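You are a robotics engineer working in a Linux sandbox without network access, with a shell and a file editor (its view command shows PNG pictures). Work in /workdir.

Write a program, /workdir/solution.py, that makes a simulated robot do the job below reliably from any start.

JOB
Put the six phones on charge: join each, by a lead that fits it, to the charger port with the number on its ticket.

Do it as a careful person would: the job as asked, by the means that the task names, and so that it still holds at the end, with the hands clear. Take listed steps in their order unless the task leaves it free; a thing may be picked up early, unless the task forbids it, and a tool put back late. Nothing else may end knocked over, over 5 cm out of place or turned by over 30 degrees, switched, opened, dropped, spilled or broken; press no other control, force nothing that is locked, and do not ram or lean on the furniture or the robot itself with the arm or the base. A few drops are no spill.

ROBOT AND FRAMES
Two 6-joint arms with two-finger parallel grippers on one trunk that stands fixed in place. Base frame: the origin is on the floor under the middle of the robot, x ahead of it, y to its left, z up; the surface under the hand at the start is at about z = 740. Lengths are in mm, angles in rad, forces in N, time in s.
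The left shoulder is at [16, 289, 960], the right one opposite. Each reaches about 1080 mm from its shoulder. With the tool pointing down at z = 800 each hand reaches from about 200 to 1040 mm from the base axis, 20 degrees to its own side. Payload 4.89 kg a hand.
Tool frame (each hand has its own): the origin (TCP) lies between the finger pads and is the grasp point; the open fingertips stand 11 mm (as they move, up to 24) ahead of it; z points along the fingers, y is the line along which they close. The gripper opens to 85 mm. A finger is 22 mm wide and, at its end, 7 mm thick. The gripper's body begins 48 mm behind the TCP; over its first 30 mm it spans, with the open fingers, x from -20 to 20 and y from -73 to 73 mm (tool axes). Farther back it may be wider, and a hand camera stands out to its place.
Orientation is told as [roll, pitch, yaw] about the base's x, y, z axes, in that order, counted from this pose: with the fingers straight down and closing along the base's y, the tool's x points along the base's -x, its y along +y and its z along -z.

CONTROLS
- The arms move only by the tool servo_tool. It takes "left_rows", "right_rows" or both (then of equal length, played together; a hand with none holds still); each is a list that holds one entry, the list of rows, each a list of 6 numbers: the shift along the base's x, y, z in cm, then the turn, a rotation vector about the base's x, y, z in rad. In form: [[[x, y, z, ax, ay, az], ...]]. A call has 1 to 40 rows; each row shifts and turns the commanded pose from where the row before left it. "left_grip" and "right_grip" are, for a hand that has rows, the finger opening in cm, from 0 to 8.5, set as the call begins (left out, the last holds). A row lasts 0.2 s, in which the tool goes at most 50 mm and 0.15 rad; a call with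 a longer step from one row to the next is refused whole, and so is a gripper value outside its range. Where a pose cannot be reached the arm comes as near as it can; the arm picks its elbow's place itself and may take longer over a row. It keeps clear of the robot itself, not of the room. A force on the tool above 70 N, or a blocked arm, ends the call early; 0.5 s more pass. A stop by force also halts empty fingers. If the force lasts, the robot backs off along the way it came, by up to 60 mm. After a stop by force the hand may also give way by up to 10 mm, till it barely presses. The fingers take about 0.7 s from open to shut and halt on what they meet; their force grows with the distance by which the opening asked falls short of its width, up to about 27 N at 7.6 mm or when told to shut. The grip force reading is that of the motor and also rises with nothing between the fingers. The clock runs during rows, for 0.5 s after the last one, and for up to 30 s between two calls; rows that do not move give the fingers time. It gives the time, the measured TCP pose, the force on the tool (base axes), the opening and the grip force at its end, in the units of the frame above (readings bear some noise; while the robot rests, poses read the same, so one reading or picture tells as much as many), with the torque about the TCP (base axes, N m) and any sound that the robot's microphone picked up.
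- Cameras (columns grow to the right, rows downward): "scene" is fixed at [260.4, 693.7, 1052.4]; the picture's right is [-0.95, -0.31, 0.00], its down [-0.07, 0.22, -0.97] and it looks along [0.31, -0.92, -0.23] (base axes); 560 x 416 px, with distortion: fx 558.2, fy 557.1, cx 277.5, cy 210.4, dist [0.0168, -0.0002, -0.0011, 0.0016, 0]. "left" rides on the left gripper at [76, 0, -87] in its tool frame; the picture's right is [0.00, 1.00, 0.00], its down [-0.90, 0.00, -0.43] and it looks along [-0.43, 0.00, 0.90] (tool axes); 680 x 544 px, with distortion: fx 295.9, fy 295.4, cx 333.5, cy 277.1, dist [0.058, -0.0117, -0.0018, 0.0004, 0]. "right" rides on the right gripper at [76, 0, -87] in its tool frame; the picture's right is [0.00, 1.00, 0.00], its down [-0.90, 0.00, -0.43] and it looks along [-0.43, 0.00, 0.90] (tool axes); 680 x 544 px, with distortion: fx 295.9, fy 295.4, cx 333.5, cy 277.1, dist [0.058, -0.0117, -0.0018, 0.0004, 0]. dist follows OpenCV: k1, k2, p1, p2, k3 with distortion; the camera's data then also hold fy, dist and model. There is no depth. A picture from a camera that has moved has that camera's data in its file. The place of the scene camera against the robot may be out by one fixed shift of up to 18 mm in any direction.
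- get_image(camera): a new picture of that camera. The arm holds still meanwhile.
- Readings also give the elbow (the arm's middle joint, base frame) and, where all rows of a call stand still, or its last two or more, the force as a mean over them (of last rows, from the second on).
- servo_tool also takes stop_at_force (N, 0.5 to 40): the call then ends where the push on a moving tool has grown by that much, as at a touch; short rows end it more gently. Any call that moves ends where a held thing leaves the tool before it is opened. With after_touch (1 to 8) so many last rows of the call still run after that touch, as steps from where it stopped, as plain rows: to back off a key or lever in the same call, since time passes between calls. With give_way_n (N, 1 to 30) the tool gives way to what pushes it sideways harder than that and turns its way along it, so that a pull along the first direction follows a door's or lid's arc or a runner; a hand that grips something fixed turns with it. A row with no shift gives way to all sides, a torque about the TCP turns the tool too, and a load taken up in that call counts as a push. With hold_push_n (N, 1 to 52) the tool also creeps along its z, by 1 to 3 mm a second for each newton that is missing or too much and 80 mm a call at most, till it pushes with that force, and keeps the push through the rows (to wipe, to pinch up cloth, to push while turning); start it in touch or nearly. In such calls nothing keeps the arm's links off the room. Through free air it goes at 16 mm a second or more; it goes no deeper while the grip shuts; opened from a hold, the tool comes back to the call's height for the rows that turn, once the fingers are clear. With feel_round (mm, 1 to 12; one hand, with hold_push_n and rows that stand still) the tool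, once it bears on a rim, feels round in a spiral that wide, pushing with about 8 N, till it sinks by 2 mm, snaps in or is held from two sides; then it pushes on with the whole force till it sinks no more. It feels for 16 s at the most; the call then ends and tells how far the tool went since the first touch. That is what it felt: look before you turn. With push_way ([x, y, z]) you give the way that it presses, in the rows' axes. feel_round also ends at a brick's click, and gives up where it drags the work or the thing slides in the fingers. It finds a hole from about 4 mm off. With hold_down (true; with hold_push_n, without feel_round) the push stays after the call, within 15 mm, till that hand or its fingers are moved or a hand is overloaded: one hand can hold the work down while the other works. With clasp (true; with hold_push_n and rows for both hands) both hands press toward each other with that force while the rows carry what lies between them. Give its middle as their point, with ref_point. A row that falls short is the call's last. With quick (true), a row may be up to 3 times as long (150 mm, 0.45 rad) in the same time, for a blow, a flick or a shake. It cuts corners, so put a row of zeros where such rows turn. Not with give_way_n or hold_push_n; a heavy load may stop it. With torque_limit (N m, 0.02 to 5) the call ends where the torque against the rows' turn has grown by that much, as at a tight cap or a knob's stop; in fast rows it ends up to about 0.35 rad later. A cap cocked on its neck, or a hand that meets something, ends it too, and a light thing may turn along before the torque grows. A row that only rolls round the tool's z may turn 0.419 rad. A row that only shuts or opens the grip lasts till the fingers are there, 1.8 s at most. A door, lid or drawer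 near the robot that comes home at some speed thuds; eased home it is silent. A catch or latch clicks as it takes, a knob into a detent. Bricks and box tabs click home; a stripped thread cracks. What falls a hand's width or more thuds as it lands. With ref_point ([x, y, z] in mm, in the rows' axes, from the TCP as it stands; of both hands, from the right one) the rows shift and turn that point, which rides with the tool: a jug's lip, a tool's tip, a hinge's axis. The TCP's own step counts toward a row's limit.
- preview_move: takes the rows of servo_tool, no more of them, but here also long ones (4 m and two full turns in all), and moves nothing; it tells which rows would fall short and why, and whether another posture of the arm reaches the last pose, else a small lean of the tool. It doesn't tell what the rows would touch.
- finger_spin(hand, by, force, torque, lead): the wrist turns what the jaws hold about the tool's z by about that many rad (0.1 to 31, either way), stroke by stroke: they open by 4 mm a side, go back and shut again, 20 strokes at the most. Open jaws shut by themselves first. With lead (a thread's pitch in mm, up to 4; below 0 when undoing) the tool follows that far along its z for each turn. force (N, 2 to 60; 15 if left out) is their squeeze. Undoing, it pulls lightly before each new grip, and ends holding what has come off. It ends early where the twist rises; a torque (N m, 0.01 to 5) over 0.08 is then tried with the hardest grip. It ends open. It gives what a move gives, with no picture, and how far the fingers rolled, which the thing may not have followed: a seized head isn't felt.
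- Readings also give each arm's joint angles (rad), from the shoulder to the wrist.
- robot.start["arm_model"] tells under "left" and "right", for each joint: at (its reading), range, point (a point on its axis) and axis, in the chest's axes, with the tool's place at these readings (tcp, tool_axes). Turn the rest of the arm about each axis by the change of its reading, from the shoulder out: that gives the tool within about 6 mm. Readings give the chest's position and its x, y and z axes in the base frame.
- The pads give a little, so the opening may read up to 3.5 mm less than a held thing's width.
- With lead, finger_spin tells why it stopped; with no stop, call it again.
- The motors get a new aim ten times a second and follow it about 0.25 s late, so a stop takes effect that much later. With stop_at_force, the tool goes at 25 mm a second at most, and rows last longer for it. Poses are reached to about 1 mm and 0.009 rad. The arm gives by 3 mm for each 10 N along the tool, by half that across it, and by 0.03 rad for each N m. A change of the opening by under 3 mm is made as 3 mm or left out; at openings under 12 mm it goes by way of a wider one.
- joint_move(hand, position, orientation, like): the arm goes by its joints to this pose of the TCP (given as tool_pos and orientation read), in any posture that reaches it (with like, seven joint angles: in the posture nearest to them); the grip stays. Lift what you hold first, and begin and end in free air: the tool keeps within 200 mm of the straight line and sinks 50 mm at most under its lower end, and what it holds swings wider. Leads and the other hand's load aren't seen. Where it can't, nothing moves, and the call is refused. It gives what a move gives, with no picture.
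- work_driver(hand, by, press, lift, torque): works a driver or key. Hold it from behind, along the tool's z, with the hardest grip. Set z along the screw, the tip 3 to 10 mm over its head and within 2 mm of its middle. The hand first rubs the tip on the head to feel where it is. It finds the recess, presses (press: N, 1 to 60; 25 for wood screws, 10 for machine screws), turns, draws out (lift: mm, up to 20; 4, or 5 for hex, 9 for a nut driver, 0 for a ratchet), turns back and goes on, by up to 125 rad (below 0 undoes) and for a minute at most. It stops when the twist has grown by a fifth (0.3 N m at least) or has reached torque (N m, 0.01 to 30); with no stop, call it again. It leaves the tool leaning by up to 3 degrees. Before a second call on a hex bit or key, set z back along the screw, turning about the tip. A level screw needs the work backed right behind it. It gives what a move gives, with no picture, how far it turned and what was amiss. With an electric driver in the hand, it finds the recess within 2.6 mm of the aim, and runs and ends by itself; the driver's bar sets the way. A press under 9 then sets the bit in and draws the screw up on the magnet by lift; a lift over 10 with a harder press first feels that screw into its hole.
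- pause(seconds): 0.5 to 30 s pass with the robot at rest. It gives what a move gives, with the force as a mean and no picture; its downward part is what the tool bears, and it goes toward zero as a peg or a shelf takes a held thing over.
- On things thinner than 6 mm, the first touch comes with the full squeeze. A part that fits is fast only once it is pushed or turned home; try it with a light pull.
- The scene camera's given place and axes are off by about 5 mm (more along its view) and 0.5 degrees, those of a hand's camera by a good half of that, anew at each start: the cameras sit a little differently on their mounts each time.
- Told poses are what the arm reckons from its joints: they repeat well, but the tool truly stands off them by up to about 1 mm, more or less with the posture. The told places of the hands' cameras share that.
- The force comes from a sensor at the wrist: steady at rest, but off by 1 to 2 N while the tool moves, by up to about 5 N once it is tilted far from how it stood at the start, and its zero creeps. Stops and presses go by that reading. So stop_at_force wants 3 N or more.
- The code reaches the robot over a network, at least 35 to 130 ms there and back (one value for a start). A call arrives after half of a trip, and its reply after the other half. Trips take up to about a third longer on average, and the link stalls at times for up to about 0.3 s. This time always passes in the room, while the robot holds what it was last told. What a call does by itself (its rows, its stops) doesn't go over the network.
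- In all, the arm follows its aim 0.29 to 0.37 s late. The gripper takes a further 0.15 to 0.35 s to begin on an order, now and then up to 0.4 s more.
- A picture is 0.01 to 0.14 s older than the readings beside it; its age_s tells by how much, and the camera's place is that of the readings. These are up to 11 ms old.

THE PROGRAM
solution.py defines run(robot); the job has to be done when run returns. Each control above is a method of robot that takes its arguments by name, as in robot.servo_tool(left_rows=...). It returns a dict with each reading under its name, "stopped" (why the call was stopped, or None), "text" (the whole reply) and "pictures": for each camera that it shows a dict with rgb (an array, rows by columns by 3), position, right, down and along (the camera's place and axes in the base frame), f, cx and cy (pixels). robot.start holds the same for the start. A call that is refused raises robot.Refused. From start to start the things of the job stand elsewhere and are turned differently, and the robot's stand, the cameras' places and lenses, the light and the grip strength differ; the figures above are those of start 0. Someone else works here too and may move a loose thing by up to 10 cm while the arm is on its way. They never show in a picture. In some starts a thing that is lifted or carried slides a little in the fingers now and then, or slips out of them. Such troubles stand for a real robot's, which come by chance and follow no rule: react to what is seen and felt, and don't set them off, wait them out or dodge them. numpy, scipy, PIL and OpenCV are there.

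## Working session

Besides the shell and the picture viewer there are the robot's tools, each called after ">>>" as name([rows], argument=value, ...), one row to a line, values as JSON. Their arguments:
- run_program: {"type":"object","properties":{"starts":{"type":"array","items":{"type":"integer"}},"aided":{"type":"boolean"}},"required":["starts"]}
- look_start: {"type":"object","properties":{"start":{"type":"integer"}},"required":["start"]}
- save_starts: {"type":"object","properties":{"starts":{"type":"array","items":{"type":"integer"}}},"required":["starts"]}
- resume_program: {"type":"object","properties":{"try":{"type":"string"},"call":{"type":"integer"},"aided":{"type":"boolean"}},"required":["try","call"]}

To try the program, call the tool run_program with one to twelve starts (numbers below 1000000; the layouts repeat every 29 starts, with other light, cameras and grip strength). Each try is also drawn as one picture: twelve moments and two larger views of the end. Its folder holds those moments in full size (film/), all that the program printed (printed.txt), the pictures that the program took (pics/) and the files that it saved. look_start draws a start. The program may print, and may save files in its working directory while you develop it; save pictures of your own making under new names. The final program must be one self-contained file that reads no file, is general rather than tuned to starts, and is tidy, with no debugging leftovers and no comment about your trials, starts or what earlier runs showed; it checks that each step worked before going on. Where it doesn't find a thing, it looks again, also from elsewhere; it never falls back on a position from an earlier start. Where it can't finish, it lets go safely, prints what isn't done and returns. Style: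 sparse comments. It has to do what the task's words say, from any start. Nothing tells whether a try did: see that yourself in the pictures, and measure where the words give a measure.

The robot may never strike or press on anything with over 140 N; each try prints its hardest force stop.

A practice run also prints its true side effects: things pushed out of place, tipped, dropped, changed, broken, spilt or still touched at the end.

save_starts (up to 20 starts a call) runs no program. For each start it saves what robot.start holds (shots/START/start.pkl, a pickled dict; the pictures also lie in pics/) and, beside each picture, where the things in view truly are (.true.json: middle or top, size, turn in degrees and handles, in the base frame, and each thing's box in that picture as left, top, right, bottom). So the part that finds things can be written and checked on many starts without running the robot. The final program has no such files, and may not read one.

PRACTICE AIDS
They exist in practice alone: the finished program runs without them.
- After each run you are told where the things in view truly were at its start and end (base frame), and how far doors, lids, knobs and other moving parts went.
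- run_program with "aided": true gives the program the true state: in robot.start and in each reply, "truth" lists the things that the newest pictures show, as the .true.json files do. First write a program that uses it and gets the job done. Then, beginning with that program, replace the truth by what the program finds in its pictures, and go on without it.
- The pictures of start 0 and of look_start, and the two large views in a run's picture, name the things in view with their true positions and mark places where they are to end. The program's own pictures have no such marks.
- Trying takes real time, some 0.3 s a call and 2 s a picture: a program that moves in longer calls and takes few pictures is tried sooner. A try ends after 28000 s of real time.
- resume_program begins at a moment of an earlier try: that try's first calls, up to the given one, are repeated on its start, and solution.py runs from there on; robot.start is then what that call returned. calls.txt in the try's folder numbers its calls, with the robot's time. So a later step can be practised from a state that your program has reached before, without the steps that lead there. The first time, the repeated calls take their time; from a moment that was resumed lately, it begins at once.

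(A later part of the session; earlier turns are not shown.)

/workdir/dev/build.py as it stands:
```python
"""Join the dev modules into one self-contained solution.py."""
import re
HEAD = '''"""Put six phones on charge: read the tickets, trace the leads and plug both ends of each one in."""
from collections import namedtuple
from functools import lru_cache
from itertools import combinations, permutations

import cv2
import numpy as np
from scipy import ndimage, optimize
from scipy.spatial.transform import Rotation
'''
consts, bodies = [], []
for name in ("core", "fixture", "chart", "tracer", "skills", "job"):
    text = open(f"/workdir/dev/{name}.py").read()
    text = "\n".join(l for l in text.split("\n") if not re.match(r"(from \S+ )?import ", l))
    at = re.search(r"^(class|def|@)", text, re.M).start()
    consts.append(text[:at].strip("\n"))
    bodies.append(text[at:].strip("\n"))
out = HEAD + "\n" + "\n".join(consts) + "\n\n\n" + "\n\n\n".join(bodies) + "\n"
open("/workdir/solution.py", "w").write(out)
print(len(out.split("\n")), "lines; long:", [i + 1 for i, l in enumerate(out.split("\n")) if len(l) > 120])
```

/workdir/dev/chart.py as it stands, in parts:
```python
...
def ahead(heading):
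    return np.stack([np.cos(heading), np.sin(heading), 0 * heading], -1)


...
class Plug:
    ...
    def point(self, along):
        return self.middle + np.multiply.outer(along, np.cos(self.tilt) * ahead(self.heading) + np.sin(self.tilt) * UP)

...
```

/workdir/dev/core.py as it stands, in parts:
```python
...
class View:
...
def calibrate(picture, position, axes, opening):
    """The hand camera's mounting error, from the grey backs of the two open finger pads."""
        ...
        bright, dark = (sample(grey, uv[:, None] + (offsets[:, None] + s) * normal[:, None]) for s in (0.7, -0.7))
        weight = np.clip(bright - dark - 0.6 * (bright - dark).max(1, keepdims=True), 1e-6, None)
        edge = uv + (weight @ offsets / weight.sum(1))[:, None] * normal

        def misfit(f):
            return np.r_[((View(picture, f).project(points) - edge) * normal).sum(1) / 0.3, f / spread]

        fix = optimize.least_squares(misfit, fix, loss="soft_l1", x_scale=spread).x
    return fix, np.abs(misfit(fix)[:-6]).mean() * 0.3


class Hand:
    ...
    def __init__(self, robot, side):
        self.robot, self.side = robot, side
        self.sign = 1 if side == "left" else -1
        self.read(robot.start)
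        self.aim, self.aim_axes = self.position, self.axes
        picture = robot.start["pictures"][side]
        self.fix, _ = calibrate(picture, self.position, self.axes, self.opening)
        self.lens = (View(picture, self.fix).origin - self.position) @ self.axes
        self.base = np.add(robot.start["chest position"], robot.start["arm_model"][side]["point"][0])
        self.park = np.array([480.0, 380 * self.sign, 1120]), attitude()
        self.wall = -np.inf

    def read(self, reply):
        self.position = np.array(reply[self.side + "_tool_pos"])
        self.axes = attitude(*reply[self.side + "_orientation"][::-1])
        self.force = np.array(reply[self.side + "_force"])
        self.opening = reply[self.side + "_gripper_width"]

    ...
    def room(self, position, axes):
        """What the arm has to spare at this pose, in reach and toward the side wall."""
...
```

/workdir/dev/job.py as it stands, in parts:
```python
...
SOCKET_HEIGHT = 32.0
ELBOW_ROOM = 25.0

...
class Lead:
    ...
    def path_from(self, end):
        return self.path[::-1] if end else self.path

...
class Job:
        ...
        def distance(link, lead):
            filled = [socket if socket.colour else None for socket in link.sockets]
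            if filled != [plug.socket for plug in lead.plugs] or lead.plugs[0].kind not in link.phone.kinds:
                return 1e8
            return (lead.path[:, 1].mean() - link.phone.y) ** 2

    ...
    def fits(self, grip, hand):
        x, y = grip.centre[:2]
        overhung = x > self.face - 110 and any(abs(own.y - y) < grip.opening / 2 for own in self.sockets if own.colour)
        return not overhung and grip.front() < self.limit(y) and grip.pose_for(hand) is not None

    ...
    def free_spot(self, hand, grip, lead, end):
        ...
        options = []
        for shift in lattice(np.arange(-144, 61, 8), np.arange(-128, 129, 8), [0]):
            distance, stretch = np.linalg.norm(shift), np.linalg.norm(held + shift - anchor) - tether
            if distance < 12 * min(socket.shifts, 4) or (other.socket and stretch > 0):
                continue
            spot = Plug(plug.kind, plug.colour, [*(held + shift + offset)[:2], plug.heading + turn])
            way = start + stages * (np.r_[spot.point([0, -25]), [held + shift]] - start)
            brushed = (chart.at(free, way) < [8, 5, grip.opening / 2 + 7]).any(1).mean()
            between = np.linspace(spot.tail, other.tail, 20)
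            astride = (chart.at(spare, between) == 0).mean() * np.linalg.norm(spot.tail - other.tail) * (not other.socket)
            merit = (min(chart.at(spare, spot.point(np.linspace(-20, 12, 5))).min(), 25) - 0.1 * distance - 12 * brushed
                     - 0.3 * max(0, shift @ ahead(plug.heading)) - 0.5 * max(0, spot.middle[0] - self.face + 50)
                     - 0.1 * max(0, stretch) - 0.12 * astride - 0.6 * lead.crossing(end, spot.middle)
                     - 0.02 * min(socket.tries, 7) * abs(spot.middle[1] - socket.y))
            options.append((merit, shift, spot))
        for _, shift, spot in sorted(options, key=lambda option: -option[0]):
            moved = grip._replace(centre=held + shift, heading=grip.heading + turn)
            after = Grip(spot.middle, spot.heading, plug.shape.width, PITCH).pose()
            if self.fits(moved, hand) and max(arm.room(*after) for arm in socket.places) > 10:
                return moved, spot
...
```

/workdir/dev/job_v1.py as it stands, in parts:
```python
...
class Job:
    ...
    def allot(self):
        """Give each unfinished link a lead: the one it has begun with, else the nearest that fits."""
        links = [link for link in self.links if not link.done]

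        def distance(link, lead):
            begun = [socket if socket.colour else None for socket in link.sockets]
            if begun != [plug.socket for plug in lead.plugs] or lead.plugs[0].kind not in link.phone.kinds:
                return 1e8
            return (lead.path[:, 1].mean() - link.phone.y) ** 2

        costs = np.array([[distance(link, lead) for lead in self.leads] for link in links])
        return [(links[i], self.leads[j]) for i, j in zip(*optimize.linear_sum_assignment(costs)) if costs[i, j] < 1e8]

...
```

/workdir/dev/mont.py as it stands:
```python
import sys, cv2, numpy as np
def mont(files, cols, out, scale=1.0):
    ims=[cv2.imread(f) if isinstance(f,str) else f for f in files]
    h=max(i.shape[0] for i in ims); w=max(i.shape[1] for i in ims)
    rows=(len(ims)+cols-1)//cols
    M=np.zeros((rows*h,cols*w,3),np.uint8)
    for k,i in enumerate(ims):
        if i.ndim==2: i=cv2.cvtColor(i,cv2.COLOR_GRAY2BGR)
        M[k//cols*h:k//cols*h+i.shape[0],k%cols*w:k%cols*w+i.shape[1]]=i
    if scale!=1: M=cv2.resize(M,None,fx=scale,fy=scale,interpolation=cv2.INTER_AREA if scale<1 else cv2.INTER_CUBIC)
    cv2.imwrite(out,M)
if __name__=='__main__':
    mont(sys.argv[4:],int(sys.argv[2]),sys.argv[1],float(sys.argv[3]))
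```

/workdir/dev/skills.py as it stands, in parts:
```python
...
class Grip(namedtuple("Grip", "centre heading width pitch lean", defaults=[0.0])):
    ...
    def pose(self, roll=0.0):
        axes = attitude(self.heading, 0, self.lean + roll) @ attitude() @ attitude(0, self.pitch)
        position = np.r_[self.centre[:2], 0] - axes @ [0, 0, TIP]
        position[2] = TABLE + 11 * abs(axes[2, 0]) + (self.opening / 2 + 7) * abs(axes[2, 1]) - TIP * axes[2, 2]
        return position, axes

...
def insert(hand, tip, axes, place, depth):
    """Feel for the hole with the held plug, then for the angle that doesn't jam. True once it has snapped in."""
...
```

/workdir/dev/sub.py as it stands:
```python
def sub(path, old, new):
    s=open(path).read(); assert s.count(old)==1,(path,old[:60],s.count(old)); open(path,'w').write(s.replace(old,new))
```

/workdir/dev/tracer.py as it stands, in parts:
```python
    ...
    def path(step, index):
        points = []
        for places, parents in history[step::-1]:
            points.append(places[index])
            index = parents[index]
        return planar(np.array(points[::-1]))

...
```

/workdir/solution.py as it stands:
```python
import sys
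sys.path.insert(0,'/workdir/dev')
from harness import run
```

```bash
cd /workdir/dev && cp job.py job_v3.py && cp skills.py skills_v3.py && cat sub.py && python build.py && awk 'length>120 {print FILENAME": "FNR": "$0}' core.py fixture.py chart.py tracer.py skills.py job.py; python -m pyflakes --version; python -m flake8 --version; cat sumry.py; ls /workdir /workdir/runs | tail -30; df -h /workdir | tail -1
```

```text
def sub(path, old, new):
    s=open(path).read(); assert s.count(old)==1,(path,old[:60],s.count(old)); open(path,'w').write(s.replace(old,new))
1240 lines; long: [912, 981, 1011, 1044, 1061, 1089]
job.py: 266:         costs = np.reshape([distance(link, lead) for link in links for lead in self.leads], (len(links), len(self.leads)))
job.py: 335:         return [(hand, grip) for hand in hands for grip in grips if self.fits(grip, hand) and hand.room(*grip.pose()) > 0]
job.py: 365:         own = (lead.path_from(end)[:reach + 20], 7), (plug.point([-22, 24]), 9), (plug.point([-6, 15]), plug.shape.width + 6)
job.py: 398:             astride = (chart.at(spare, between) == 0).mean() * np.linalg.norm(spot.tail - other.tail) * (not other.socket)
job.py: 415:         grips = [grip._replace(centre=[x, y, AXIS] + aside * ahead(grip.heading + np.pi / 2), heading=grip.heading + turn)
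job.py: 443:                     options += [(drawback - (hand is nearer), hand, grip) for hand in self.hands if self.fits(grip, hand)]
"""one line a run: the moves made and what was amiss"""
import sys,re,glob
for d in sorted(glob.glob(f'/workdir/runs/{sys.argv[1]}_start*'),key=lambda d:int(d.split('start')[1])):
    out=[]; pushes=0; order=None
    for l in open(d+'/notes.txt'):
        w=l.split()
        if len(w)<2: continue
        if 'heard: pop' in l: out.append(f'POP@{w[0]}')
        if w[1] in('plug_in','clear_away') and w[2]=='<-':
            m=re.search(r'lead(\d).* m(\d+)\) (\d)',l); out.append(('s' if w[1][0]=='c' else '')+m[1]+'aw'[int(m[3])]+(f'(m{m[2]})' if int(m[2])<10 else '')); pushes=0
        if w[1]=='take' and 'w5' in l: out[-1]+='c'
        if w[1]=='take' and 'width' in l: t0=int(w[0])
        if w[1]=='shift' and w[2]=='->' and out[-1][0]!='s': out[-1]+='~'
        if w[1]=='insert' and w[2]=='->':
            n=int(w[0])-t0
            if n>8 or w[3]!='True': out[-1]+=f'[{n}{"" if w[3]=="True" else w[3]}@{w[0]}]'
        if 'UNABLE' in l and w[1] not in('plug_in','clear_away') and not(w[1]=='shift' and 'hold' not in l): out.append(f'!{w[1]}:{w[3]}@{w[0]}')
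        if w[1]=='press': out.append('P')
        if 'Traceback' in l: out.append('CRASH')
    print(d.split('_')[-1][5:],' '.join(out),'|',open(d+'/printed.txt').read().strip().replace('\n',' ')[:-20][:100])
023_start13
023_start2
023_start21
023_start25
023_start4
023_start5
023_start50
023_start54
023_start6
023_start8
024_start13
025_start13
026_start13
027_start13
028_start13
029_start13
030_start13
031_start25
032_start145
032_start153
032_start154
032_start156
032_start158
032_start162
032_start164
032_start166
032_start167
032_start170
032_start171
032_start173
/dev/vda        252G  8.1G   74G  10% /
python3.13: No module named pyflakes
python3.13: No module named flake8
```

```bash
cd /workdir/dev && cat > /tmp/ed.py <<'EOF'
import sys; sys.path.insert(0,'/workdir/dev')
from sub import sub
J='job.py'
sub(J,'''        costs = np.reshape([distance(link, lead) for link in links for lead in self.leads], (len(links), len(self.leads)))
''','''        costs = np.array([[distance(link, lead) for lead in self.leads] for link in links])
''')
sub(J,'''        return [(hand, grip) for hand in hands for grip in grips if self.fits(grip, hand) and hand.room(*grip.pose()) > 0]
''','''        return [(hand, grip) for hand in hands for grip in grips
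                if self.fits(grip, hand) and hand.room(*grip.pose()) > 0]
''')
sub(J,'''        own = (lead.path_from(end)[:reach + 20], 7), (plug.point([-22, 24]), 9), (plug.point([-6, 15]), plug.shape.width + 6)
        for points, width in own:
''','''        for points, width in ((lead.path_from(end)[:reach + 20], 7), (plug.point([-22, 24]), 9),
                              (plug.point([-6, 15]), plug.shape.width + 6)):
''')
sub(J,'''            between = np.linspace(spot.tail, other.tail, 20)
            astride = (chart.at(spare, between) == 0).mean() * np.linalg.norm(spot.tail - other.tail) * (not other.socket)
''','''            between = np.linspace(spot.tail, other.tail, 20)
            span = 0 if other.socket else np.linalg.norm(spot.tail - other.tail)
            astride = span * (chart.at(spare, between) == 0).mean()
''')
sub(J,'''        grips = [grip._replace(centre=[x, y, AXIS] + aside * ahead(grip.heading + np.pi / 2), heading=grip.heading + turn)
''','''        across = ahead(grip.heading + np.pi / 2)
        grips = [grip._replace(centre=[x, y, AXIS] + aside * across, heading=grip.heading + turn)
''')
sub(J,'''                    options += [(drawback - (hand is nearer), hand, grip) for hand in self.hands if self.fits(grip, hand)]
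''','''                    options += [(drawback - (arm is nearer), arm, grip) for arm in self.hands if self.fits(grip, arm)]
''')
s=open(J).read().replace('ELBOW_ROOM','FINGER_ROOM'); open(J,'w').write(s)
sub('core.py','    return fix, np.abs(misfit(fix)[:-6]).mean() * 0.3\n','    return fix\n')
sub('core.py','self.fix, _ = calibrate(','self.fix = calibrate(')
EOF
python /tmp/ed.py && grep -n "calibrate" *.py | grep -v "^core" ; grep -n ELBOW *.py | grep -v _v; python build.py && cd /workdir && python -c "import solution" && sed -n 1,40p solution.py
```

```text
1243 lines; long: []
"""Put six phones on charge: read the tickets, trace the leads and plug both ends of each one in."""
from collections import namedtuple
from functools import lru_cache
from itertools import combinations, permutations

import cv2
import numpy as np
from scipy import ndimage, optimize
from scipy.spatial.transform import Rotation

TABLE = 740.0
OPEN = 85.0
UP = np.array([0.0, 0.0, 1.0])
STILL = [0.0] * 6
HOLES = {"wide": (13.6, 5.7), "flat": (9.7, 3.6), "round": (4.7, 4.7)}
Shape = namedtuple("Shape", "width height nose nose_width nose_height")
SHAPES = {"wide": Shape(16, 9, 9, 12.3, 4.5), "flat": Shape(12, 8, 7, 8.4, 2.6), "round": Shape(9, 9, 14, 3.4, 1)}
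KINDS = {"white": ("flat", "wide"), "black": ("round", "wide")}
BODY, RELIEF = 25.0, 10.0
AXIS = TABLE + 4.5
CABLE = 330.0
STRIDE = 4.0
PITCH = -0.35
TIP = 23.8
CARRY = TABLE + 62
PLAY = (0.06, 0.025)
SOCKET_HEIGHT = 32.0
FINGER_ROOM = 25.0


class Unable(Exception):
    pass


def attitude(yaw=0.0, pitch=0.0, roll=0.0):
    return Rotation.from_euler("xyz", [roll, pitch, yaw]).as_matrix() @ np.diag([-1.0, 1.0, -1.0])


def sample(image, uv):
    flat = np.asarray(uv, np.float32).reshape(1, -1, 2)
```

>>> run_program(starts=[995,999,1011,991,1005,992,986,987,988,989,990,993], aided=false)

```text
start 995: the program ran to its end; ended at 875 s after 519 calls; force stops 0; side effects: none; picture: runs/033_start995/film.png
truly, at the start (base frame, mm): white charging lead middle [431.0, 287.0, 742.0]; wide plug middle [501.0, 212.0, 744.0], turned -122.0 degrees; small flat plug middle [528.0, 256.0, 744.0], turned -122.0 degrees; black charging lead middle [547.0, 164.0, 742.0]; wide plug middle [633.0, 133.0, 744.0], turned -113.0 degrees; round pin plug middle [656.0, 179.0, 744.0], turned -113.0 degrees; white charging lead middle [486.0, -48.0, 742.0]; wide plug middle [589.0, -45.0, 744.0], turned -74.0 degrees; small flat plug middle [574.0, 4.0, 744.0], turned -74.0 degrees; white charging lead middle [475.0, -158.0, 743.0]; wide plug middle [574.0, -115.0, 744.0], turned -79.0 degrees; small flat plug middle [566.0, -152.0, 745.0], turned -69.0 degrees; black charging lead middle [471.0, -187.0, 743.0]; wide plug middle [573.0, -221.0, 744.0], turned -120.0 degrees; round pin plug middle [539.0, -260.0, 744.0], turned -121.0 degrees; white charging lead middle [485.0, -394.0, 742.0]
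truly, at the end (base frame, mm): white charging lead middle [594.0, 109.0, 768.0]; wide plug middle [665.0, -24.0, 772.0], turned -92.0 degrees; small flat plug middle [664.0, 245.0, 772.0], turned -90.0 degrees; black charging lead middle [586.0, 35.0, 765.0]; wide plug middle [665.0, -85.0, 771.0], turned -92.0 degrees; round pin plug middle [668.0, 160.0, 772.0], turned -90.0 degrees; white charging lead middle [592.0, 22.0, 766.0]; wide plug middle [665.0, 5.0, 772.0], turned -90.0 degrees; small flat plug middle [664.0, 78.0, 772.0], turned -90.0 degrees; white charging lead middle [573.0, -139.0, 755.0]; wide plug middle [665.0, -55.0, 771.0], turned -90.0 degrees; small flat plug middle [664.0, -218.0, 772.0], turned -90.0 degrees; black charging lead middle [571.0, -221.0, 754.0]; wide plug middle [665.0, -145.0, 772.0], turned -88.0 degrees; round pin plug middle [668.0, -300.0, 772.0], turned -90.0 degrees; white charging lead middle [596.0, -250.0, 765.0]

start 999: the program ran to its end; ended at 963 s after 558 calls; force stops 0; side effects: none; picture: runs/033_start999/film.png
truly, at the start (base frame, mm): white charging lead middle [646.0, 264.0, 742.0]; wide plug middle [726.0, 199.0, 744.0], turned -115.0 degrees; small flat plug middle [746.0, 247.0, 744.0], turned -115.0 degrees; black charging lead middle [649.0, 102.0, 742.0]; wide plug middle [749.0, 77.0, 744.0], turned -90.0 degrees; round pin plug middle [751.0, 129.0, 744.0], turned -90.0 degrees; white charging lead middle [594.0, -63.0, 743.0]; wide plug middle [697.0, -58.0, 744.0], turned -72.0 degrees; small flat plug middle [681.0, -9.0, 744.0], turned -72.0 degrees; white charging lead middle [563.0, -131.0, 743.0]; wide plug middle [663.0, -110.0, 745.0], turned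 -93.0 degrees; small flat plug middle [660.0, -162.0, 744.0], turned -93.0 degrees; black charging lead middle [601.0, -318.0, 742.0]; wide plug middle [681.0, -254.0, 744.0], turned -66.0 degrees; round pin plug middle [705.0, -301.0, 744.0], turned -66.0 degrees; white charging lead middle [560.0, -415.0, 742.0]
truly, at the end (base frame, mm): white charging lead middle [694.0, 61.0, 764.0]; wide plug middle [765.0, -74.0, 772.0], turned -93.0 degrees; small flat plug middle [764.0, 195.0, 772.0], turned -90.0 degrees; black charging lead middle [685.0, -12.0, 761.0]; wide plug middle [765.0, -134.0, 772.0], turned -93.0 degrees; round pin plug middle [768.0, 109.0, 772.0], turned -89.0 degrees; white charging lead middle [684.0, -49.0, 758.0]; wide plug middle [765.0, -45.0, 772.0], turned -90.0 degrees; small flat plug middle [764.0, 28.0, 772.0], turned -90.0 degrees; white charging lead middle [673.0, -178.0, 755.0]; wide plug middle [765.0, -105.0, 772.0], turned -90.0 degrees; small flat plug middle [764.0, -267.0, 772.0], turned -90.0 degrees; black charging lead middle [672.0, -274.0, 755.0]; wide plug middle [765.0, -195.0, 771.0], turned -88.0 degrees; round pin plug middle [768.0, -349.0, 772.0], turned -90.0 degrees; white charging lead middle [696.0, -300.0, 765.0]

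start 1011: the program ran to its end; ended at 3678 s after 2215 calls; force stops 0; side effects: none; picture: runs/033_start1011/film.png
truly, at the start (base frame, mm): white charging lead middle [748.0, 171.0, 742.0]; wide plug middle [850.0, 185.0, 744.0], turned -67.0 degrees; small flat plug middle [829.0, 233.0, 744.0], turned -67.0 degrees; black charging lead middle [708.0, 66.0, 743.0]; wide plug middle [809.0, 47.0, 745.0], turned -87.0 degrees; round pin plug middle [809.0, 97.0, 744.0], turned -85.0 degrees; white charging lead middle [750.0, 12.0, 743.0]; wide plug middle [827.0, -57.0, 744.0], turned -116.0 degrees; small flat plug middle [849.0, -9.0, 744.0], turned -117.0 degrees; white charging lead middle [706.0, -170.0, 742.0]; wide plug middle [798.0, -126.0, 744.0], turned -80.0 degrees; small flat plug middle [807.0, -178.0, 744.0], turned -80.0 degrees; black charging lead middle [736.0, -263.0, 742.0]; wide plug middle [834.0, -232.0, 744.0], turned -87.0 degrees; round pin plug middle [838.0, -284.0, 744.0], turned -87.0 degrees; white charging lead middle [626.0, -415.0, 742.0]
truly, at the end (base frame, mm): white charging lead middle [793.0, 111.0, 766.0]; wide plug middle [864.0, -24.0, 772.0], turned -94.0 degrees; small flat plug middle [864.0, 245.0, 772.0], turned -90.0 degrees; black charging lead middle [688.0, 179.0, 758.0]; wide plug middle [654.0, 299.0, 749.0], turned -21.0 degrees; round pin plug middle [693.0, 169.0, 746.0], turned -49.0 degrees; white charging lead middle [767.0, 81.0, 757.0]; wide plug middle [864.0, 6.0, 772.0], turned -95.0 degrees; small flat plug middle [843.0, 80.0, 772.0], turned -93.0 degrees; white charging lead middle [775.0, -129.0, 758.0]; wide plug middle [865.0, -55.0, 772.0], turned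 -90.0 degrees; small flat plug middle [864.0, -217.0, 772.0], turned -90.0 degrees; black charging lead middle [773.0, -214.0, 754.0]; wide plug middle [865.0, -145.0, 771.0], turned -89.0 degrees; round pin plug middle [868.0, -300.0, 772.0], turned -90.0 degrees; white charging lead middle [797.0, -251.0, 763.0]
Phone 4 is not on charge.

start 991: the program ran to its end; ended at 1083 s after 630 calls; force stops 0; side effects: none; picture: runs/033_start991/film.png
truly, at the start (base frame, mm): white charging lead middle [404.0, 198.0, 742.0]; wide plug middle [506.0, 185.0, 744.0], turned -83.0 degrees; small flat plug middle [498.0, 236.0, 744.0], turned -83.0 degrees; black charging lead middle [496.0, 169.0, 743.0]; wide plug middle [582.0, 113.0, 744.0], turned -108.0 degrees; round pin plug middle [601.0, 162.0, 744.0], turned -108.0 degrees; white charging lead middle [483.0, 53.0, 742.0]; wide plug middle [555.0, -21.0, 744.0], turned -121.0 degrees; small flat plug middle [581.0, 24.0, 744.0], turned -121.0 degrees; white charging lead middle [553.0, -140.0, 742.0]; wide plug middle [650.0, -105.0, 744.0], turned -85.0 degrees; small flat plug middle [653.0, -157.0, 744.0], turned -85.0 degrees; black charging lead middle [425.0, -171.0, 743.0]; wide plug middle [522.0, -137.0, 745.0], turned -86.0 degrees; round pin plug middle [528.0, -191.0, 744.0], turned -86.0 degrees; white charging lead middle [506.0, -335.0, 742.0]
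truly, at the end (base frame, mm): white charging lead middle [594.0, 113.0, 765.0]; wide plug middle [665.0, -24.0, 772.0], turned -93.0 degrees; small flat plug middle [664.0, 245.0, 772.0], turned -90.0 degrees; black charging lead middle [585.0, 38.0, 761.0]; wide plug middle [665.0, -85.0, 771.0], turned -92.0 degrees; round pin plug middle [668.0, 160.0, 772.0], turned -90.0 degrees; white charging lead middle [567.0, 44.0, 754.0]; wide plug middle [665.0, 5.0, 771.0], turned -90.0 degrees; small flat plug middle [664.0, 78.0, 772.0], turned -90.0 degrees; white charging lead middle [574.0, -141.0, 755.0]; wide plug middle [665.0, -55.0, 771.0], turned -90.0 degrees; small flat plug middle [664.0, -218.0, 772.0], turned -90.0 degrees; black charging lead middle [572.0, -220.0, 755.0]; wide plug middle [665.0, -145.0, 772.0], turned -88.0 degrees; round pin plug middle [668.0, -300.0, 772.0], turned -90.0 degrees; white charging lead middle [596.0, -250.0, 765.0]

start 1005: the program ran to its end; ended at 1015 s after 603 calls; force stops 0; side effects: none; picture: runs/033_start1005/film.png
truly, at the start (base frame, mm): white charging lead middle [551.0, 233.0, 742.0]; wide plug middle [637.0, 177.0, 744.0], turned -108.0 degrees; small flat plug middle [653.0, 226.0, 744.0], turned -108.0 degrees; black charging lead middle [632.0, 105.0, 742.0]; wide plug middle [732.0, 79.0, 744.0], turned -90.0 degrees; round pin plug middle [735.0, 131.0, 744.0], turned -90.0 degrees; white charging lead middle [639.0, -17.0, 742.0]; wide plug middle [742.0, -12.0, 744.0], turned -73.0 degrees; small flat plug middle [725.0, 38.0, 744.0], turned -73.0 degrees; white charging lead middle [638.0, -90.0, 744.0]; wide plug middle [737.0, -65.0, 745.0], turned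 -92.0 degrees; small flat plug middle [736.0, -118.0, 744.0], turned -92.0 degrees; black charging lead middle [595.0, -294.0, 742.0]; wide plug middle [691.0, -261.0, 744.0], turned -85.0 degrees; round pin plug middle [698.0, -312.0, 744.0], turned -85.0 degrees; white charging lead middle [648.0, -479.0, 742.0]
truly, at the end (base frame, mm): white charging lead middle [694.0, 112.0, 765.0]; wide plug middle [765.0, -24.0, 772.0], turned -94.0 degrees; small flat plug middle [764.0, 244.0, 772.0], turned -90.0 degrees; black charging lead middle [687.0, 40.0, 762.0]; wide plug middle [765.0, -85.0, 771.0], turned -91.0 degrees; round pin plug middle [768.0, 160.0, 772.0], turned -90.0 degrees; white charging lead middle [667.0, 39.0, 755.0]; wide plug middle [765.0, 5.0, 771.0], turned -90.0 degrees; small flat plug middle [764.0, 78.0, 772.0], turned -90.0 degrees; white charging lead middle [672.0, -136.0, 754.0]; wide plug middle [765.0, -55.0, 771.0], turned -90.0 degrees; small flat plug middle [764.0, -218.0, 772.0], turned -90.0 degrees; black charging lead middle [671.0, -224.0, 755.0]; wide plug middle [765.0, -146.0, 772.0], turned -88.0 degrees; round pin plug middle [768.0, -300.0, 772.0], turned -90.0 degrees; white charging lead middle [696.0, -251.0, 765.0]

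start 992: the program ran to its end; ended at 1149 s after 688 calls; force stops 0; side effects: none; picture: runs/033_start992/film.png
truly, at the start (base frame, mm): white charging lead middle [725.0, 306.0, 742.0]; wide plug middle [809.0, 245.0, 744.0], turned -111.0 degrees; small flat plug middle [827.0, 294.0, 744.0], turned -111.0 degrees; black charging lead middle [717.0, 61.0, 743.0]; wide plug middle [820.0, 66.0, 744.0], turned -74.0 degrees; round pin plug middle [807.0, 116.0, 744.0], turned -73.0 degrees; white charging lead middle [698.0, -5.0, 743.0]; wide plug middle [799.0, -23.0, 744.0], turned -87.0 degrees; small flat plug middle [794.0, 29.0, 745.0], turned -86.0 degrees; white charging lead middle [693.0, -110.0, 742.0]; wide plug middle [785.0, -64.0, 744.0], turned -78.0 degrees; small flat plug middle [794.0, -115.0, 744.0], turned -78.0 degrees; black charging lead middle [658.0, -299.0, 742.0]; wide plug middle [740.0, -237.0, 744.0], turned -68.0 degrees; round pin plug middle [762.0, -285.0, 744.0], turned -68.0 degrees; white charging lead middle [621.0, -396.0, 742.0]
truly, at the end (base frame, mm): white charging lead middle [772.0, 105.0, 773.0]; wide plug middle [815.0, -24.0, 772.0], turned -93.0 degrees; small flat plug middle [814.0, 245.0, 772.0], turned -89.0 degrees; black charging lead middle [736.0, 41.0, 762.0]; wide plug middle [815.0, -85.0, 772.0], turned -92.0 degrees; round pin plug middle [818.0, 159.0, 772.0], turned -90.0 degrees; white charging lead middle [717.0, 44.0, 755.0]; wide plug middle [815.0, 5.0, 771.0], turned -90.0 degrees; small flat plug middle [814.0, 78.0, 772.0], turned -90.0 degrees; white charging lead middle [722.0, -136.0, 755.0]; wide plug middle [815.0, -55.0, 771.0], turned -90.0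 degrees; small flat plug middle [814.0, -218.0, 772.0], turned -90.0 degrees; black charging lead middle [722.0, -223.0, 755.0]; wide plug middle [815.0, -145.0, 772.0], turned -88.0 degrees; round pin plug middle [818.0, -300.0, 772.0], turned -90.0 degrees; white charging lead middle [745.0, -251.0, 765.0]

start 986: the program ran to its end; ended at 796 s after 469 calls; force stops 0; side effects: none; picture: runs/033_start986/film.png
truly, at the start (base frame, mm): white charging lead middle [518.0, 188.0, 742.0]; wide plug middle [620.0, 176.0, 744.0], turned -82.0 degrees; small flat plug middle [612.0, 228.0, 744.0], turned -82.0 degrees; black charging lead middle [567.0, 97.0, 742.0]; wide plug middle [666.0, 68.0, 744.0], turned -92.0 degrees; round pin plug middle [670.0, 120.0, 744.0], turned -92.0 degrees; white charging lead middle [506.0, -86.0, 742.0]; wide plug middle [605.0, -63.0, 744.0], turned -62.0 degrees; small flat plug middle [582.0, -14.0, 744.0], turned -61.0 degrees; white charging lead middle [481.0, -106.0, 744.0]; wide plug middle [590.0, -120.0, 745.0], turned -107.0 degrees; small flat plug middle [556.0, -162.0, 744.0], turned -106.0 degrees; black charging lead middle [530.0, -173.0, 744.0]; wide plug middle [628.0, -191.0, 744.0], turned -112.0 degrees; round pin plug middle [611.0, -240.0, 744.0], turned -112.0 degrees; white charging lead middle [541.0, -376.0, 742.0]
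truly, at the end (base frame, mm): white charging lead middle [594.0, 61.0, 765.0]; wide plug middle [665.0, -74.0, 772.0], turned -93.0 degrees; small flat plug middle [664.0, 195.0, 772.0], turned -90.0 degrees; black charging lead middle [585.0, -13.0, 762.0]; wide plug middle [665.0, -135.0, 771.0], turned -92.0 degrees; round pin plug middle [668.0, 109.0, 772.0], turned -89.0 degrees; white charging lead middle [567.0, -7.0, 755.0]; wide plug middle [665.0, -45.0, 771.0], turned -90.0 degrees; small flat plug middle [664.0, 28.0, 772.0], turned -90.0 degrees; white charging lead middle [572.0, -186.0, 755.0]; wide plug middle [665.0, -105.0, 772.0], turned -90.0 degrees; small flat plug middle [664.0, -268.0, 772.0], turned -90.0 degrees; black charging lead middle [573.0, -269.0, 754.0]; wide plug middle [665.0, -195.0, 772.0], turned -89.0 degrees; round pin plug middle [668.0, -350.0, 772.0], turned -90.0 degrees; white charging lead middle [596.0, -300.0, 765.0]

start 987: the program ran to its end; ended at 961 s after 561 calls; force stops 0; side effects: none; picture: runs/033_start987/film.png
truly, at the start (base frame, mm): white charging lead middle [613.0, 202.0, 742.0]; wide plug middle [713.0, 229.0, 744.0], turned -60.0 degrees; small flat plug middle [686.0, 274.0, 744.0], turned -60.0 degrees; black charging lead middle [545.0, 80.0, 742.0]; wide plug middle [642.0, 44.0, 744.0], turned -96.0 degrees; round pin plug middle [650.0, 95.0, 744.0], turned -96.0 degrees; white charging lead middle [575.0, -73.0, 742.0]; wide plug middle [677.0, -68.0, 744.0], turned -72.0 degrees; small flat plug middle [660.0, -19.0, 744.0], turned -72.0 degrees; white charging lead middle [644.0, -100.0, 744.0]; wide plug middle [745.0, -67.0, 744.0], turned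 -107.0 degrees; small flat plug middle [729.0, -116.0, 744.0], turned -107.0 degrees; black charging lead middle [621.0, -322.0, 742.0]; wide plug middle [702.0, -259.0, 744.0], turned -67.0 degrees; round pin plug middle [724.0, -306.0, 744.0], turned -67.0 degrees; white charging lead middle [515.0, -362.0, 743.0]
truly, at the end (base frame, mm): white charging lead middle [694.0, 111.0, 765.0]; wide plug middle [765.0, -24.0, 772.0], turned -93.0 degrees; small flat plug middle [764.0, 245.0, 772.0], turned -90.0 degrees; black charging lead middle [687.0, 36.0, 762.0]; wide plug middle [765.0, -84.0, 772.0], turned -92.0 degrees; round pin plug middle [768.0, 160.0, 772.0], turned -90.0 degrees; white charging lead middle [668.0, 40.0, 754.0]; wide plug middle [765.0, 5.0, 771.0], turned -90.0 degrees; small flat plug middle [764.0, 78.0, 772.0], turned -90.0 degrees; white charging lead middle [677.0, -152.0, 756.0]; wide plug middle [765.0, -55.0, 771.0], turned -90.0 degrees; small flat plug middle [764.0, -218.0, 772.0], turned -90.0 degrees; black charging lead middle [671.0, -224.0, 756.0]; wide plug middle [765.0, -145.0, 772.0], turned -89.0 degrees; round pin plug middle [768.0, -300.0, 772.0], turned -90.0 degrees; white charging lead middle [697.0, -251.0, 765.0]

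start 988: the program ran to its end; ended at 828 s after 493 calls; force stops 0; side effects: none; picture: runs/033_start988/film.png
truly, at the start (base frame, mm): white charging lead middle [542.0, 241.0, 742.0]; wide plug middle [610.0, 164.0, 744.0], turned -124.0 degrees; small flat plug middle [638.0, 208.0, 744.0], turned -124.0 degrees; black charging lead middle [668.0, 53.0, 742.0]; wide plug middle [771.0, 42.0, 744.0], turned -82.0 degrees; round pin plug middle [765.0, 94.0, 744.0], turned -82.0 degrees; white charging lead middle [603.0, -109.0, 742.0]; wide plug middle [706.0, -104.0, 744.0], turned -72.0 degrees; small flat plug middle [689.0, -54.0, 744.0], turned -72.0 degrees; white charging lead middle [572.0, -193.0, 742.0]; wide plug middle [671.0, -164.0, 744.0], turned -89.0 degrees; small flat plug middle [670.0, -216.0, 744.0], turned -89.0 degrees; black charging lead middle [647.0, -245.0, 742.0]; wide plug middle [750.0, -221.0, 744.0], turned -119.0 degrees; round pin plug middle [727.0, -267.0, 744.0], turned -119.0 degrees; white charging lead middle [620.0, -465.0, 742.0]
truly, at the end (base frame, mm): white charging lead middle [694.0, 62.0, 765.0]; wide plug middle [765.0, -74.0, 772.0], turned -93.0 degrees; small flat plug middle [764.0, 195.0, 772.0], turned -90.0 degrees; black charging lead middle [686.0, -12.0, 762.0]; wide plug middle [765.0, -134.0, 772.0], turned -92.0 degrees; round pin plug middle [768.0, 110.0, 772.0], turned -90.0 degrees; white charging lead middle [667.0, -8.0, 755.0]; wide plug middle [765.0, -45.0, 771.0], turned -90.0 degrees; small flat plug middle [764.0, 28.0, 772.0], turned -90.0 degrees; white charging lead middle [673.0, -184.0, 755.0]; wide plug middle [765.0, -105.0, 771.0],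 turned -90.0 degrees; small flat plug middle [764.0, -268.0, 772.0], turned -90.0 degrees; black charging lead middle [679.0, -292.0, 756.0]; wide plug middle [765.0, -195.0, 772.0], turned -89.0 degrees; round pin plug middle [768.0, -349.0, 772.0], turned -90.0 degrees; white charging lead middle [697.0, -300.0, 763.0]

start 989: the program ran to its end; ended at 1070 s after 613 calls; force stops 0; side effects: none; picture: runs/033_start989/film.png
truly, at the start (base frame, mm): white charging lead middle [693.0, 150.0, 742.0]; wide plug middle [793.0, 125.0, 744.0], turned -89.0 degrees; small flat plug middle [791.0, 177.0, 744.0], turned -89.0 degrees; black charging lead middle [688.0, 3.0, 742.0]; wide plug middle [780.0, -41.0, 744.0], turned -101.0 degrees; round pin plug middle [793.0, 9.0, 744.0], turned -101.0 degrees; white charging lead middle [619.0, -107.0, 742.0]; wide plug middle [721.0, -96.0, 744.0], turned -70.0 degrees; small flat plug middle [702.0, -48.0, 744.0], turned -70.0 degrees; white charging lead middle [703.0, -168.0, 742.0]; wide plug middle [802.0, -143.0, 744.0], turned -91.0 degrees; small flat plug middle [800.0, -195.0, 744.0], turned -91.0 degrees; black charging lead middle [607.0, -315.0, 742.0]; wide plug middle [686.0, -250.0, 744.0], turned -65.0 degrees; round pin plug middle [710.0, -296.0, 744.0], turned -65.0 degrees; white charging lead middle [724.0, -359.0, 742.0]
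truly, at the end (base frame, mm): white charging lead middle [744.0, 61.0, 763.0]; wide plug middle [815.0, -74.0, 772.0], turned -93.0 degrees; small flat plug middle [814.0, 195.0, 772.0], turned -89.0 degrees; black charging lead middle [736.0, -8.0, 762.0]; wide plug middle [815.0, -134.0, 772.0], turned -92.0 degrees; round pin plug middle [818.0, 110.0, 772.0], turned -90.0 degrees; white charging lead middle [717.0, -11.0, 755.0]; wide plug middle [815.0, -45.0, 771.0], turned -90.0 degrees; small flat plug middle [814.0, 28.0, 772.0], turned -90.0 degrees; white charging lead middle [722.0, -185.0, 755.0]; wide plug middle [815.0, -105.0, 771.0], turned -90.0 degrees; small flat plug middle [814.0, -268.0, 772.0], turned -90.0 degrees; black charging lead middle [722.0, -275.0, 755.0]; wide plug middle [815.0, -195.0, 772.0], turned -88.0 degrees; round pin plug middle [818.0, -350.0, 772.0], turned -90.0 degrees; white charging lead middle [746.0, -300.0, 765.0]

start 990: the program ran to its end; ended at 893 s after 521 calls; force stops 0; side effects: none; picture: runs/033_start990/film.png
truly, at the start (base frame, mm): white charging lead middle [565.0, 253.0, 742.0]; wide plug middle [660.0, 214.0, 744.0], turned -98.0 degrees; small flat plug middle [666.0, 265.0, 744.0], turned -98.0 degrees; black charging lead middle [540.0, 79.0, 742.0]; wide plug middle [643.0, 74.0, 744.0], turned -78.0 degrees; round pin plug middle [634.0, 126.0, 744.0], turned -78.0 degrees; white charging lead middle [613.0, 26.0, 744.0]; wide plug middle [701.0, -2.0, 744.0], turned -110.0 degrees; small flat plug middle [718.0, 47.0, 744.0], turned -110.0 degrees; white charging lead middle [631.0, -44.0, 742.0]; wide plug middle [732.0, -56.0, 744.0], turned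 -111.0 degrees; small flat plug middle [712.0, -104.0, 744.0], turned -111.0 degrees; black charging lead middle [553.0, -161.0, 742.0]; wide plug middle [654.0, -143.0, 744.0], turned -94.0 degrees; round pin plug middle [652.0, -195.0, 744.0], turned -94.0 degrees; white charging lead middle [646.0, -415.0, 742.0]
truly, at the end (base frame, mm): white charging lead middle [694.0, 112.0, 765.0]; wide plug middle [765.0, -24.0, 772.0], turned -93.0 degrees; small flat plug middle [764.0, 245.0, 772.0], turned -90.0 degrees; black charging lead middle [686.0, 38.0, 762.0]; wide plug middle [765.0, -84.0, 771.0], turned -92.0 degrees; round pin plug middle [768.0, 160.0, 772.0], turned -90.0 degrees; white charging lead middle [673.0, 16.0, 756.0]; wide plug middle [765.0, 5.0, 771.0], turned -90.0 degrees; small flat plug middle [764.0, 78.0, 772.0], turned -90.0 degrees; white charging lead middle [672.0, -136.0, 755.0]; wide plug middle [765.0, -55.0, 772.0], turned -90.0 degrees; small flat plug middle [764.0, -217.0, 772.0], turned -90.0 degrees; black charging lead middle [672.0, -221.0, 755.0]; wide plug middle [765.0, -145.0, 772.0], turned -89.0 degrees; round pin plug middle [768.0, -299.0, 772.0], turned -90.0 degrees; white charging lead middle [696.0, -250.0, 765.0]

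start 993: the program ran to its end; ended at 842 s after 495 calls; force stops 0; side effects: none; picture: runs/033_start993/film.png
truly, at the start (base frame, mm): white charging lead middle [496.0, 308.0, 742.0]; wide plug middle [581.0, 250.0, 744.0], turned -110.0 degrees; small flat plug middle [597.0, 300.0, 744.0], turned -110.0 degrees; black charging lead middle [571.0, 113.0, 742.0]; wide plug middle [667.0, 149.0, 744.0], turned -55.0 degrees; round pin plug middle [639.0, 193.0, 744.0], turned -55.0 degrees; white charging lead middle [496.0, -23.0, 742.0]; wide plug middle [593.0, -57.0, 744.0], turned -95.0 degrees; small flat plug middle [596.0, -5.0, 744.0], turned -95.0 degrees; white charging lead middle [515.0, -143.0, 742.0]; wide plug middle [611.0, -108.0, 744.0], turned -85.0 degrees; small flat plug middle [614.0, -160.0, 744.0], turned -85.0 degrees; black charging lead middle [567.0, -261.0, 742.0]; wide plug middle [667.0, -240.0, 744.0], turned -93.0 degrees; round pin plug middle [667.0, -292.0, 744.0], turned -93.0 degrees; white charging lead middle [551.0, -350.0, 742.0]
truly, at the end (base frame, mm): white charging lead middle [621.0, 102.0, 772.0]; wide plug middle [665.0, -24.0, 772.0], turned -94.0 degrees; small flat plug middle [664.0, 244.0, 772.0], turned -87.0 degrees; black charging lead middle [585.0, 38.0, 762.0]; wide plug middle [665.0, -84.0, 772.0], turned -93.0 degrees; round pin plug middle [668.0, 160.0, 772.0], turned -90.0 degrees; white charging lead middle [567.0, 43.0, 754.0]; wide plug middle [665.0, 5.0, 771.0], turned -90.0 degrees; small flat plug middle [664.0, 78.0, 772.0], turned -90.0 degrees; white charging lead middle [573.0, -136.0, 755.0]; wide plug middle [665.0, -55.0, 771.0], turned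 -90.0 degrees; small flat plug middle [664.0, -218.0, 772.0], turned -90.0 degrees; black charging lead middle [571.0, -223.0, 755.0]; wide plug middle [665.0, -145.0, 772.0], turned -88.0 degrees; round pin plug middle [668.0, -300.0, 772.0], turned -90.0 degrees; white charging lead middle [596.0, -250.0, 765.0]
```

View /workdir/runs/033_start1011/film.png

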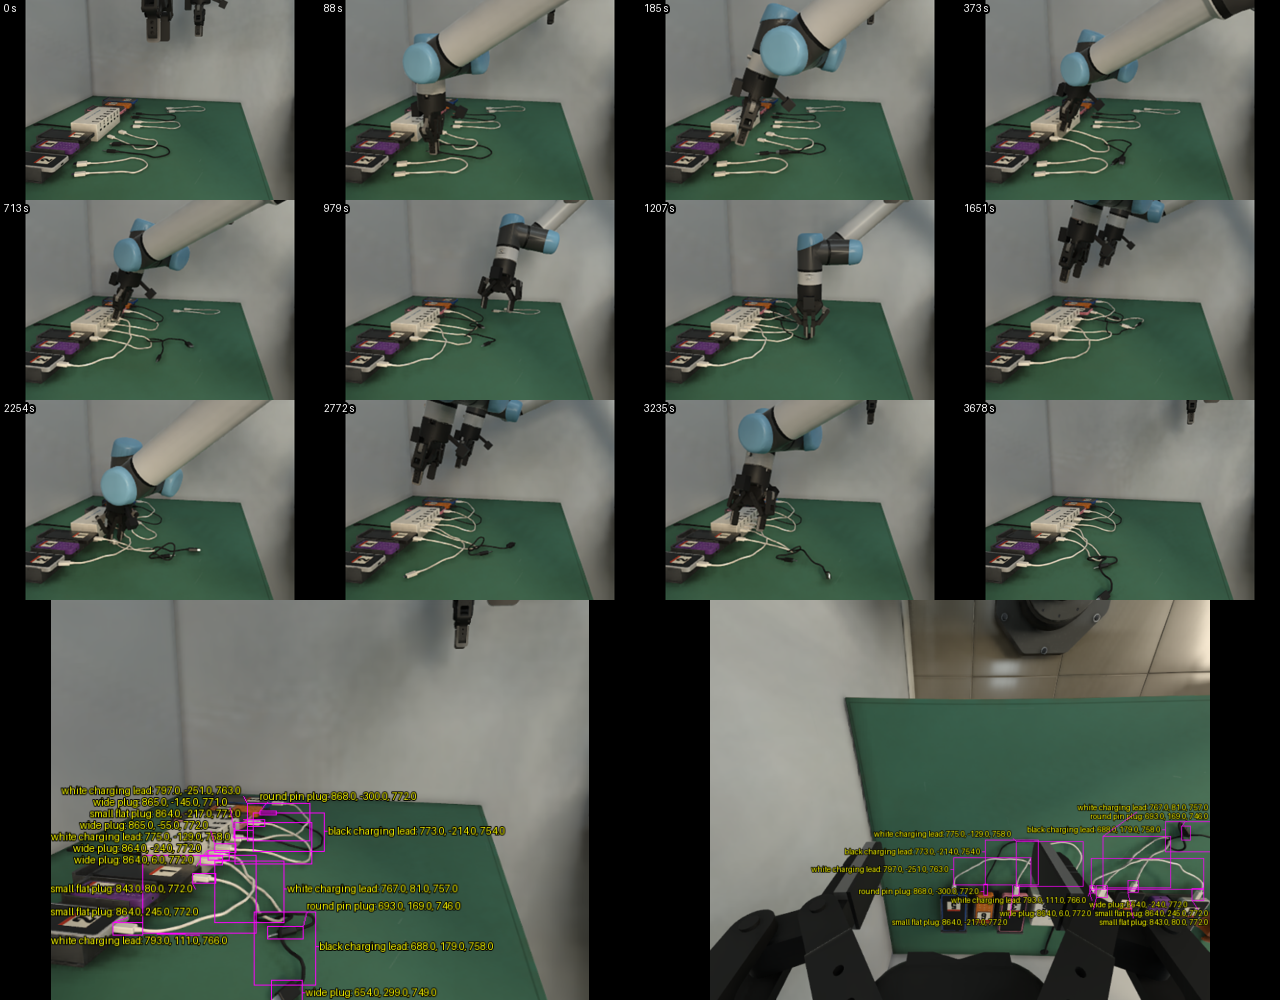

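```bash
cd /workdir/runs/033_start1011 && ls | head; ls pics | wc -l; ls pics | head -8; head -c 1500 calls.txt; echo; grep -n -i "heard\|pop" calls.txt | head -50 | cut -c1-200; cp /workdir/solution.py /workdir/dev/solution_033.py
```

```text
calls.txt
film
film.png
pics
printed.txt
solution.py
1510
000_left.json
000_left.png
000_right.json
000_right.png
000_scene.json
000_scene.png
002_left.json
002_left.png
1 2.9 s servo_tool
2 3.0 s get_image
3 5.5 s servo_tool
4 5.6 s get_image
5 6.8 s servo_tool
6 7.0 s get_image
7 8.5 s servo_tool
8 8.6 s get_image
9 12.2 s servo_tool
10 12.4 s get_image
11 14.7 s servo_tool
12 14.8 s get_image
13 18.7 s servo_tool
14 18.8 s get_image
15 20.2 s servo_tool
16 20.4 s get_image
17 21.8 s servo_tool
18 21.9 s get_image
19 23.4 s servo_tool
20 23.5 s get_image
21 24.9 s servo_tool
22 25.0 s get_image
23 26.4 s servo_tool
24 26.6 s get_image
25 28.0 s servo_tool
26 28.1 s get_image
27 29.4 s servo_tool
28 37.0 s servo_tool
29 37.2 s get_image
30 38.6 s servo_tool
31 38.7 s get_image
32 40.2 s servo_tool
33 40.3 s get_image
34 42.6 s servo_tool
35 42.8 s get_image
36 45.1 s servo_tool
37 45.2 s get_image
38 47.6 s servo_tool
39 47.7 s get_image
40 49.1 s servo_tool
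41 49.2 s get_image
42 50.5 s servo_tool
43 57.1 s servo_tool
44 57.2 s get_image
45 57.4 s get_image
46 60.3 s servo_tool
47 60.5 s get_image
48 60.6 s get_image
49 67.7 s servo_tool
50 67.8 s get_image
51 70.1 s servo_tool
52 70.2 s get_image
53 71.9 s servo_tool
54 72.0 s get_image
55 74.9 s servo_tool
56 76.7 s servo_tool
57 79.7 s servo_tool
58 82.2 s servo_tool
59 83.2 s servo_tool
60 85.2 s servo_tool
61 86.2 s servo_tool
62 87.6 s servo_tool
63 89.4 s servo_tool
64 91.6 s servo_tool
65 93.0 s servo_tool
66 95.8 s servo_tool
67 95.9 s get_image
68 96.1 s get_image
69 98.1 s servo_tool
70 98.2 s get_image
71 98.4 s get_image
72 105.1 s servo_tool
73 105.2 s get_image
74 107.5 s ser
```

```bash
cd /workdir/dev && cat seq.py; cat ../runs/033_start1011/pics/044_left.json | head -c 700
```

```text
"""plan views of the surveys of a run: python seq.py run [n...]"""
import sys,pickle,glob,os,re; sys.path.insert(0,'/workdir/dev')
import numpy as np, cv2
from job import *
from mont import mont
def calls(run):
    out=[]
    with open(f'/workdir/runs/{run}/calls.pkl','rb') as f:
        try:
            while 1: out.append(pickle.load(f))
        except EOFError: pass
    return out
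class Run:
    def __init__(s,run):
        s.dir=f'/workdir/runs/{run}'; s.calls={c[0]:c for c in calls(run)}; s.first=min(s.calls)
        s.states=sorted(int(re.findall(r'state_(\d+)',f)[0]) for f in glob.glob(s.dir+'/state_*'))
        shots=[n for n,c in s.calls.items() if c[1]=='get_image']; files=sorted((f for f in glob.glob(s.dir+'/pics/*.png') if not os.path.basename(f).startswith('000')),key=lambda f:int(os.path.basename(f).split('_')[0]))
        s.files=dict(zip(shots[::-1],files[::-1]))
        s.st=s.state(s.states[0]); s.face,s.yc=s.st['face'],s.st['middle']; s.H={h.side:h for h in s.st['hands']}
    def state(s,n): return pickle.load(open(f'{s.dir}/state_{n}.pkl','rb'))
    def view(s,n):
        _,name,k,r=s.calls[n]; c=k['camera']; p=dict(r['pictures'][c]); h=s.H[c]
        p['rgb']=cv2.imread(s.files[n])[...,::-1].copy()
        m=n
        while s.calls[m][1]=='get_image': m-=1
        h.read(s.calls[m][3]); v=View(p,h.fix); v.finger_row=v.project(h.position+h.axes@[11,0,27-h.opening/6.5])[1]-4; v.side=c; v.truth=r.get('truth')
        return v
    def survey(s,n): return {'left':[s.view(n-1),s.view(n-4)],'right':[s.view(n),s.view(n-3)]}
    def plan(s,n,y0=-420,y1=420,cell=1.0,x0=-300):
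        g=level_grid(s.face+x0,s.face+40,s.yc+y0,s.yc+y1,744.5,cell); im=np.zeros(g.shape,np.uint8); V=s.survey(n)
        for side,sg in (('left',1),('right',-1)):
            for v in V[side][::-1]:
                uv=v.project(g); ok=(uv>3).all(2)&(uv[...,0]<676)&(uv[...,1]<v.finger_row)&(sg*(g[...,1]-s.yc)>=0)
                im[ok]=v.warp(v.rgb,g)[ok]
        im=np.ascontiguousarray(im[::-1,::-1]); im=np.clip(im*(110/np.median(im[...,1])),0,255).astype(np.uint8)
        cv2.putText(im,f'{n}',(6,im.shape[0]-8),0,.8,(255,255,0),2); return im
def save(ims,cols,scale=1.0,name='m1'):
    mont([np.ascontiguousarray(i[...,::-1]) if i.ndim==3 else i for i in ims],cols,f'/workdir/out/{name}.png',scale)
if __name__=='__main__':
    R=Run(sys.argv[1]); y0,y1=int(sys.argv[2]),int(sys.argv[3]); ns=[int(a) for a in sys.argv[4:]] or R.states
    save([R.plan(n,y0,y1) for n in ns],max(1,1700//(y1-y0)))cat: ../runs/033_start1011/pics/044_left.json: No such file or directory
```

```bash
cd /workdir/runs/033_start1011; ls pics | grep png | head -40 | tr '\n' ' '; echo; cat pics/002_left.json; echo; grep -c get_image calls.txt; ls pics | grep -c png; ls pics | grep png | sort -n | tail -3; tail -3 calls.txt
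```

```text
000_left.png 000_right.png 000_scene.png 002_left.png 005_left.png 007_left.png 009_left.png 012_right.png 014_right.png 017_left.png 019_left.png 021_left.png 023_left.png 026_left.png 028_left.png 030_left.png 034_right.png 036_right.png 038_right.png 041_right.png 043_right.png 045_right.png 048_right.png 052_left.png 053_right.png 055_left.png 056_right.png 059_left.png 061_left.png 063_left.png 080_left.png 081_right.png 084_left.png 085_right.png 088_left.png 090_left.png 092_left.png 1010_left.png 1011_right.png 1013_left.png 
{"position": [625.6, 19.6, 1089.4], "right": [0.002, 1.0, -0.0024], "down": [0.7007, 0.0004, 0.7134], "along": [0.7134, -0.0031, -0.7007], "f": 295.9, "cx": 333.5, "cy": 277.1, "fy": 295.4, "dist": [0.058, -0.0117, -0.0018, 0.0004, 0], "model": "radial", "age_s": 0.02}
752
755
2287_left.png
2289_left.png
2291_left.png
2213 3673.1 s servo_tool
2214 3674.7 s servo_tool
2215 3677.7 s servo_tool
```

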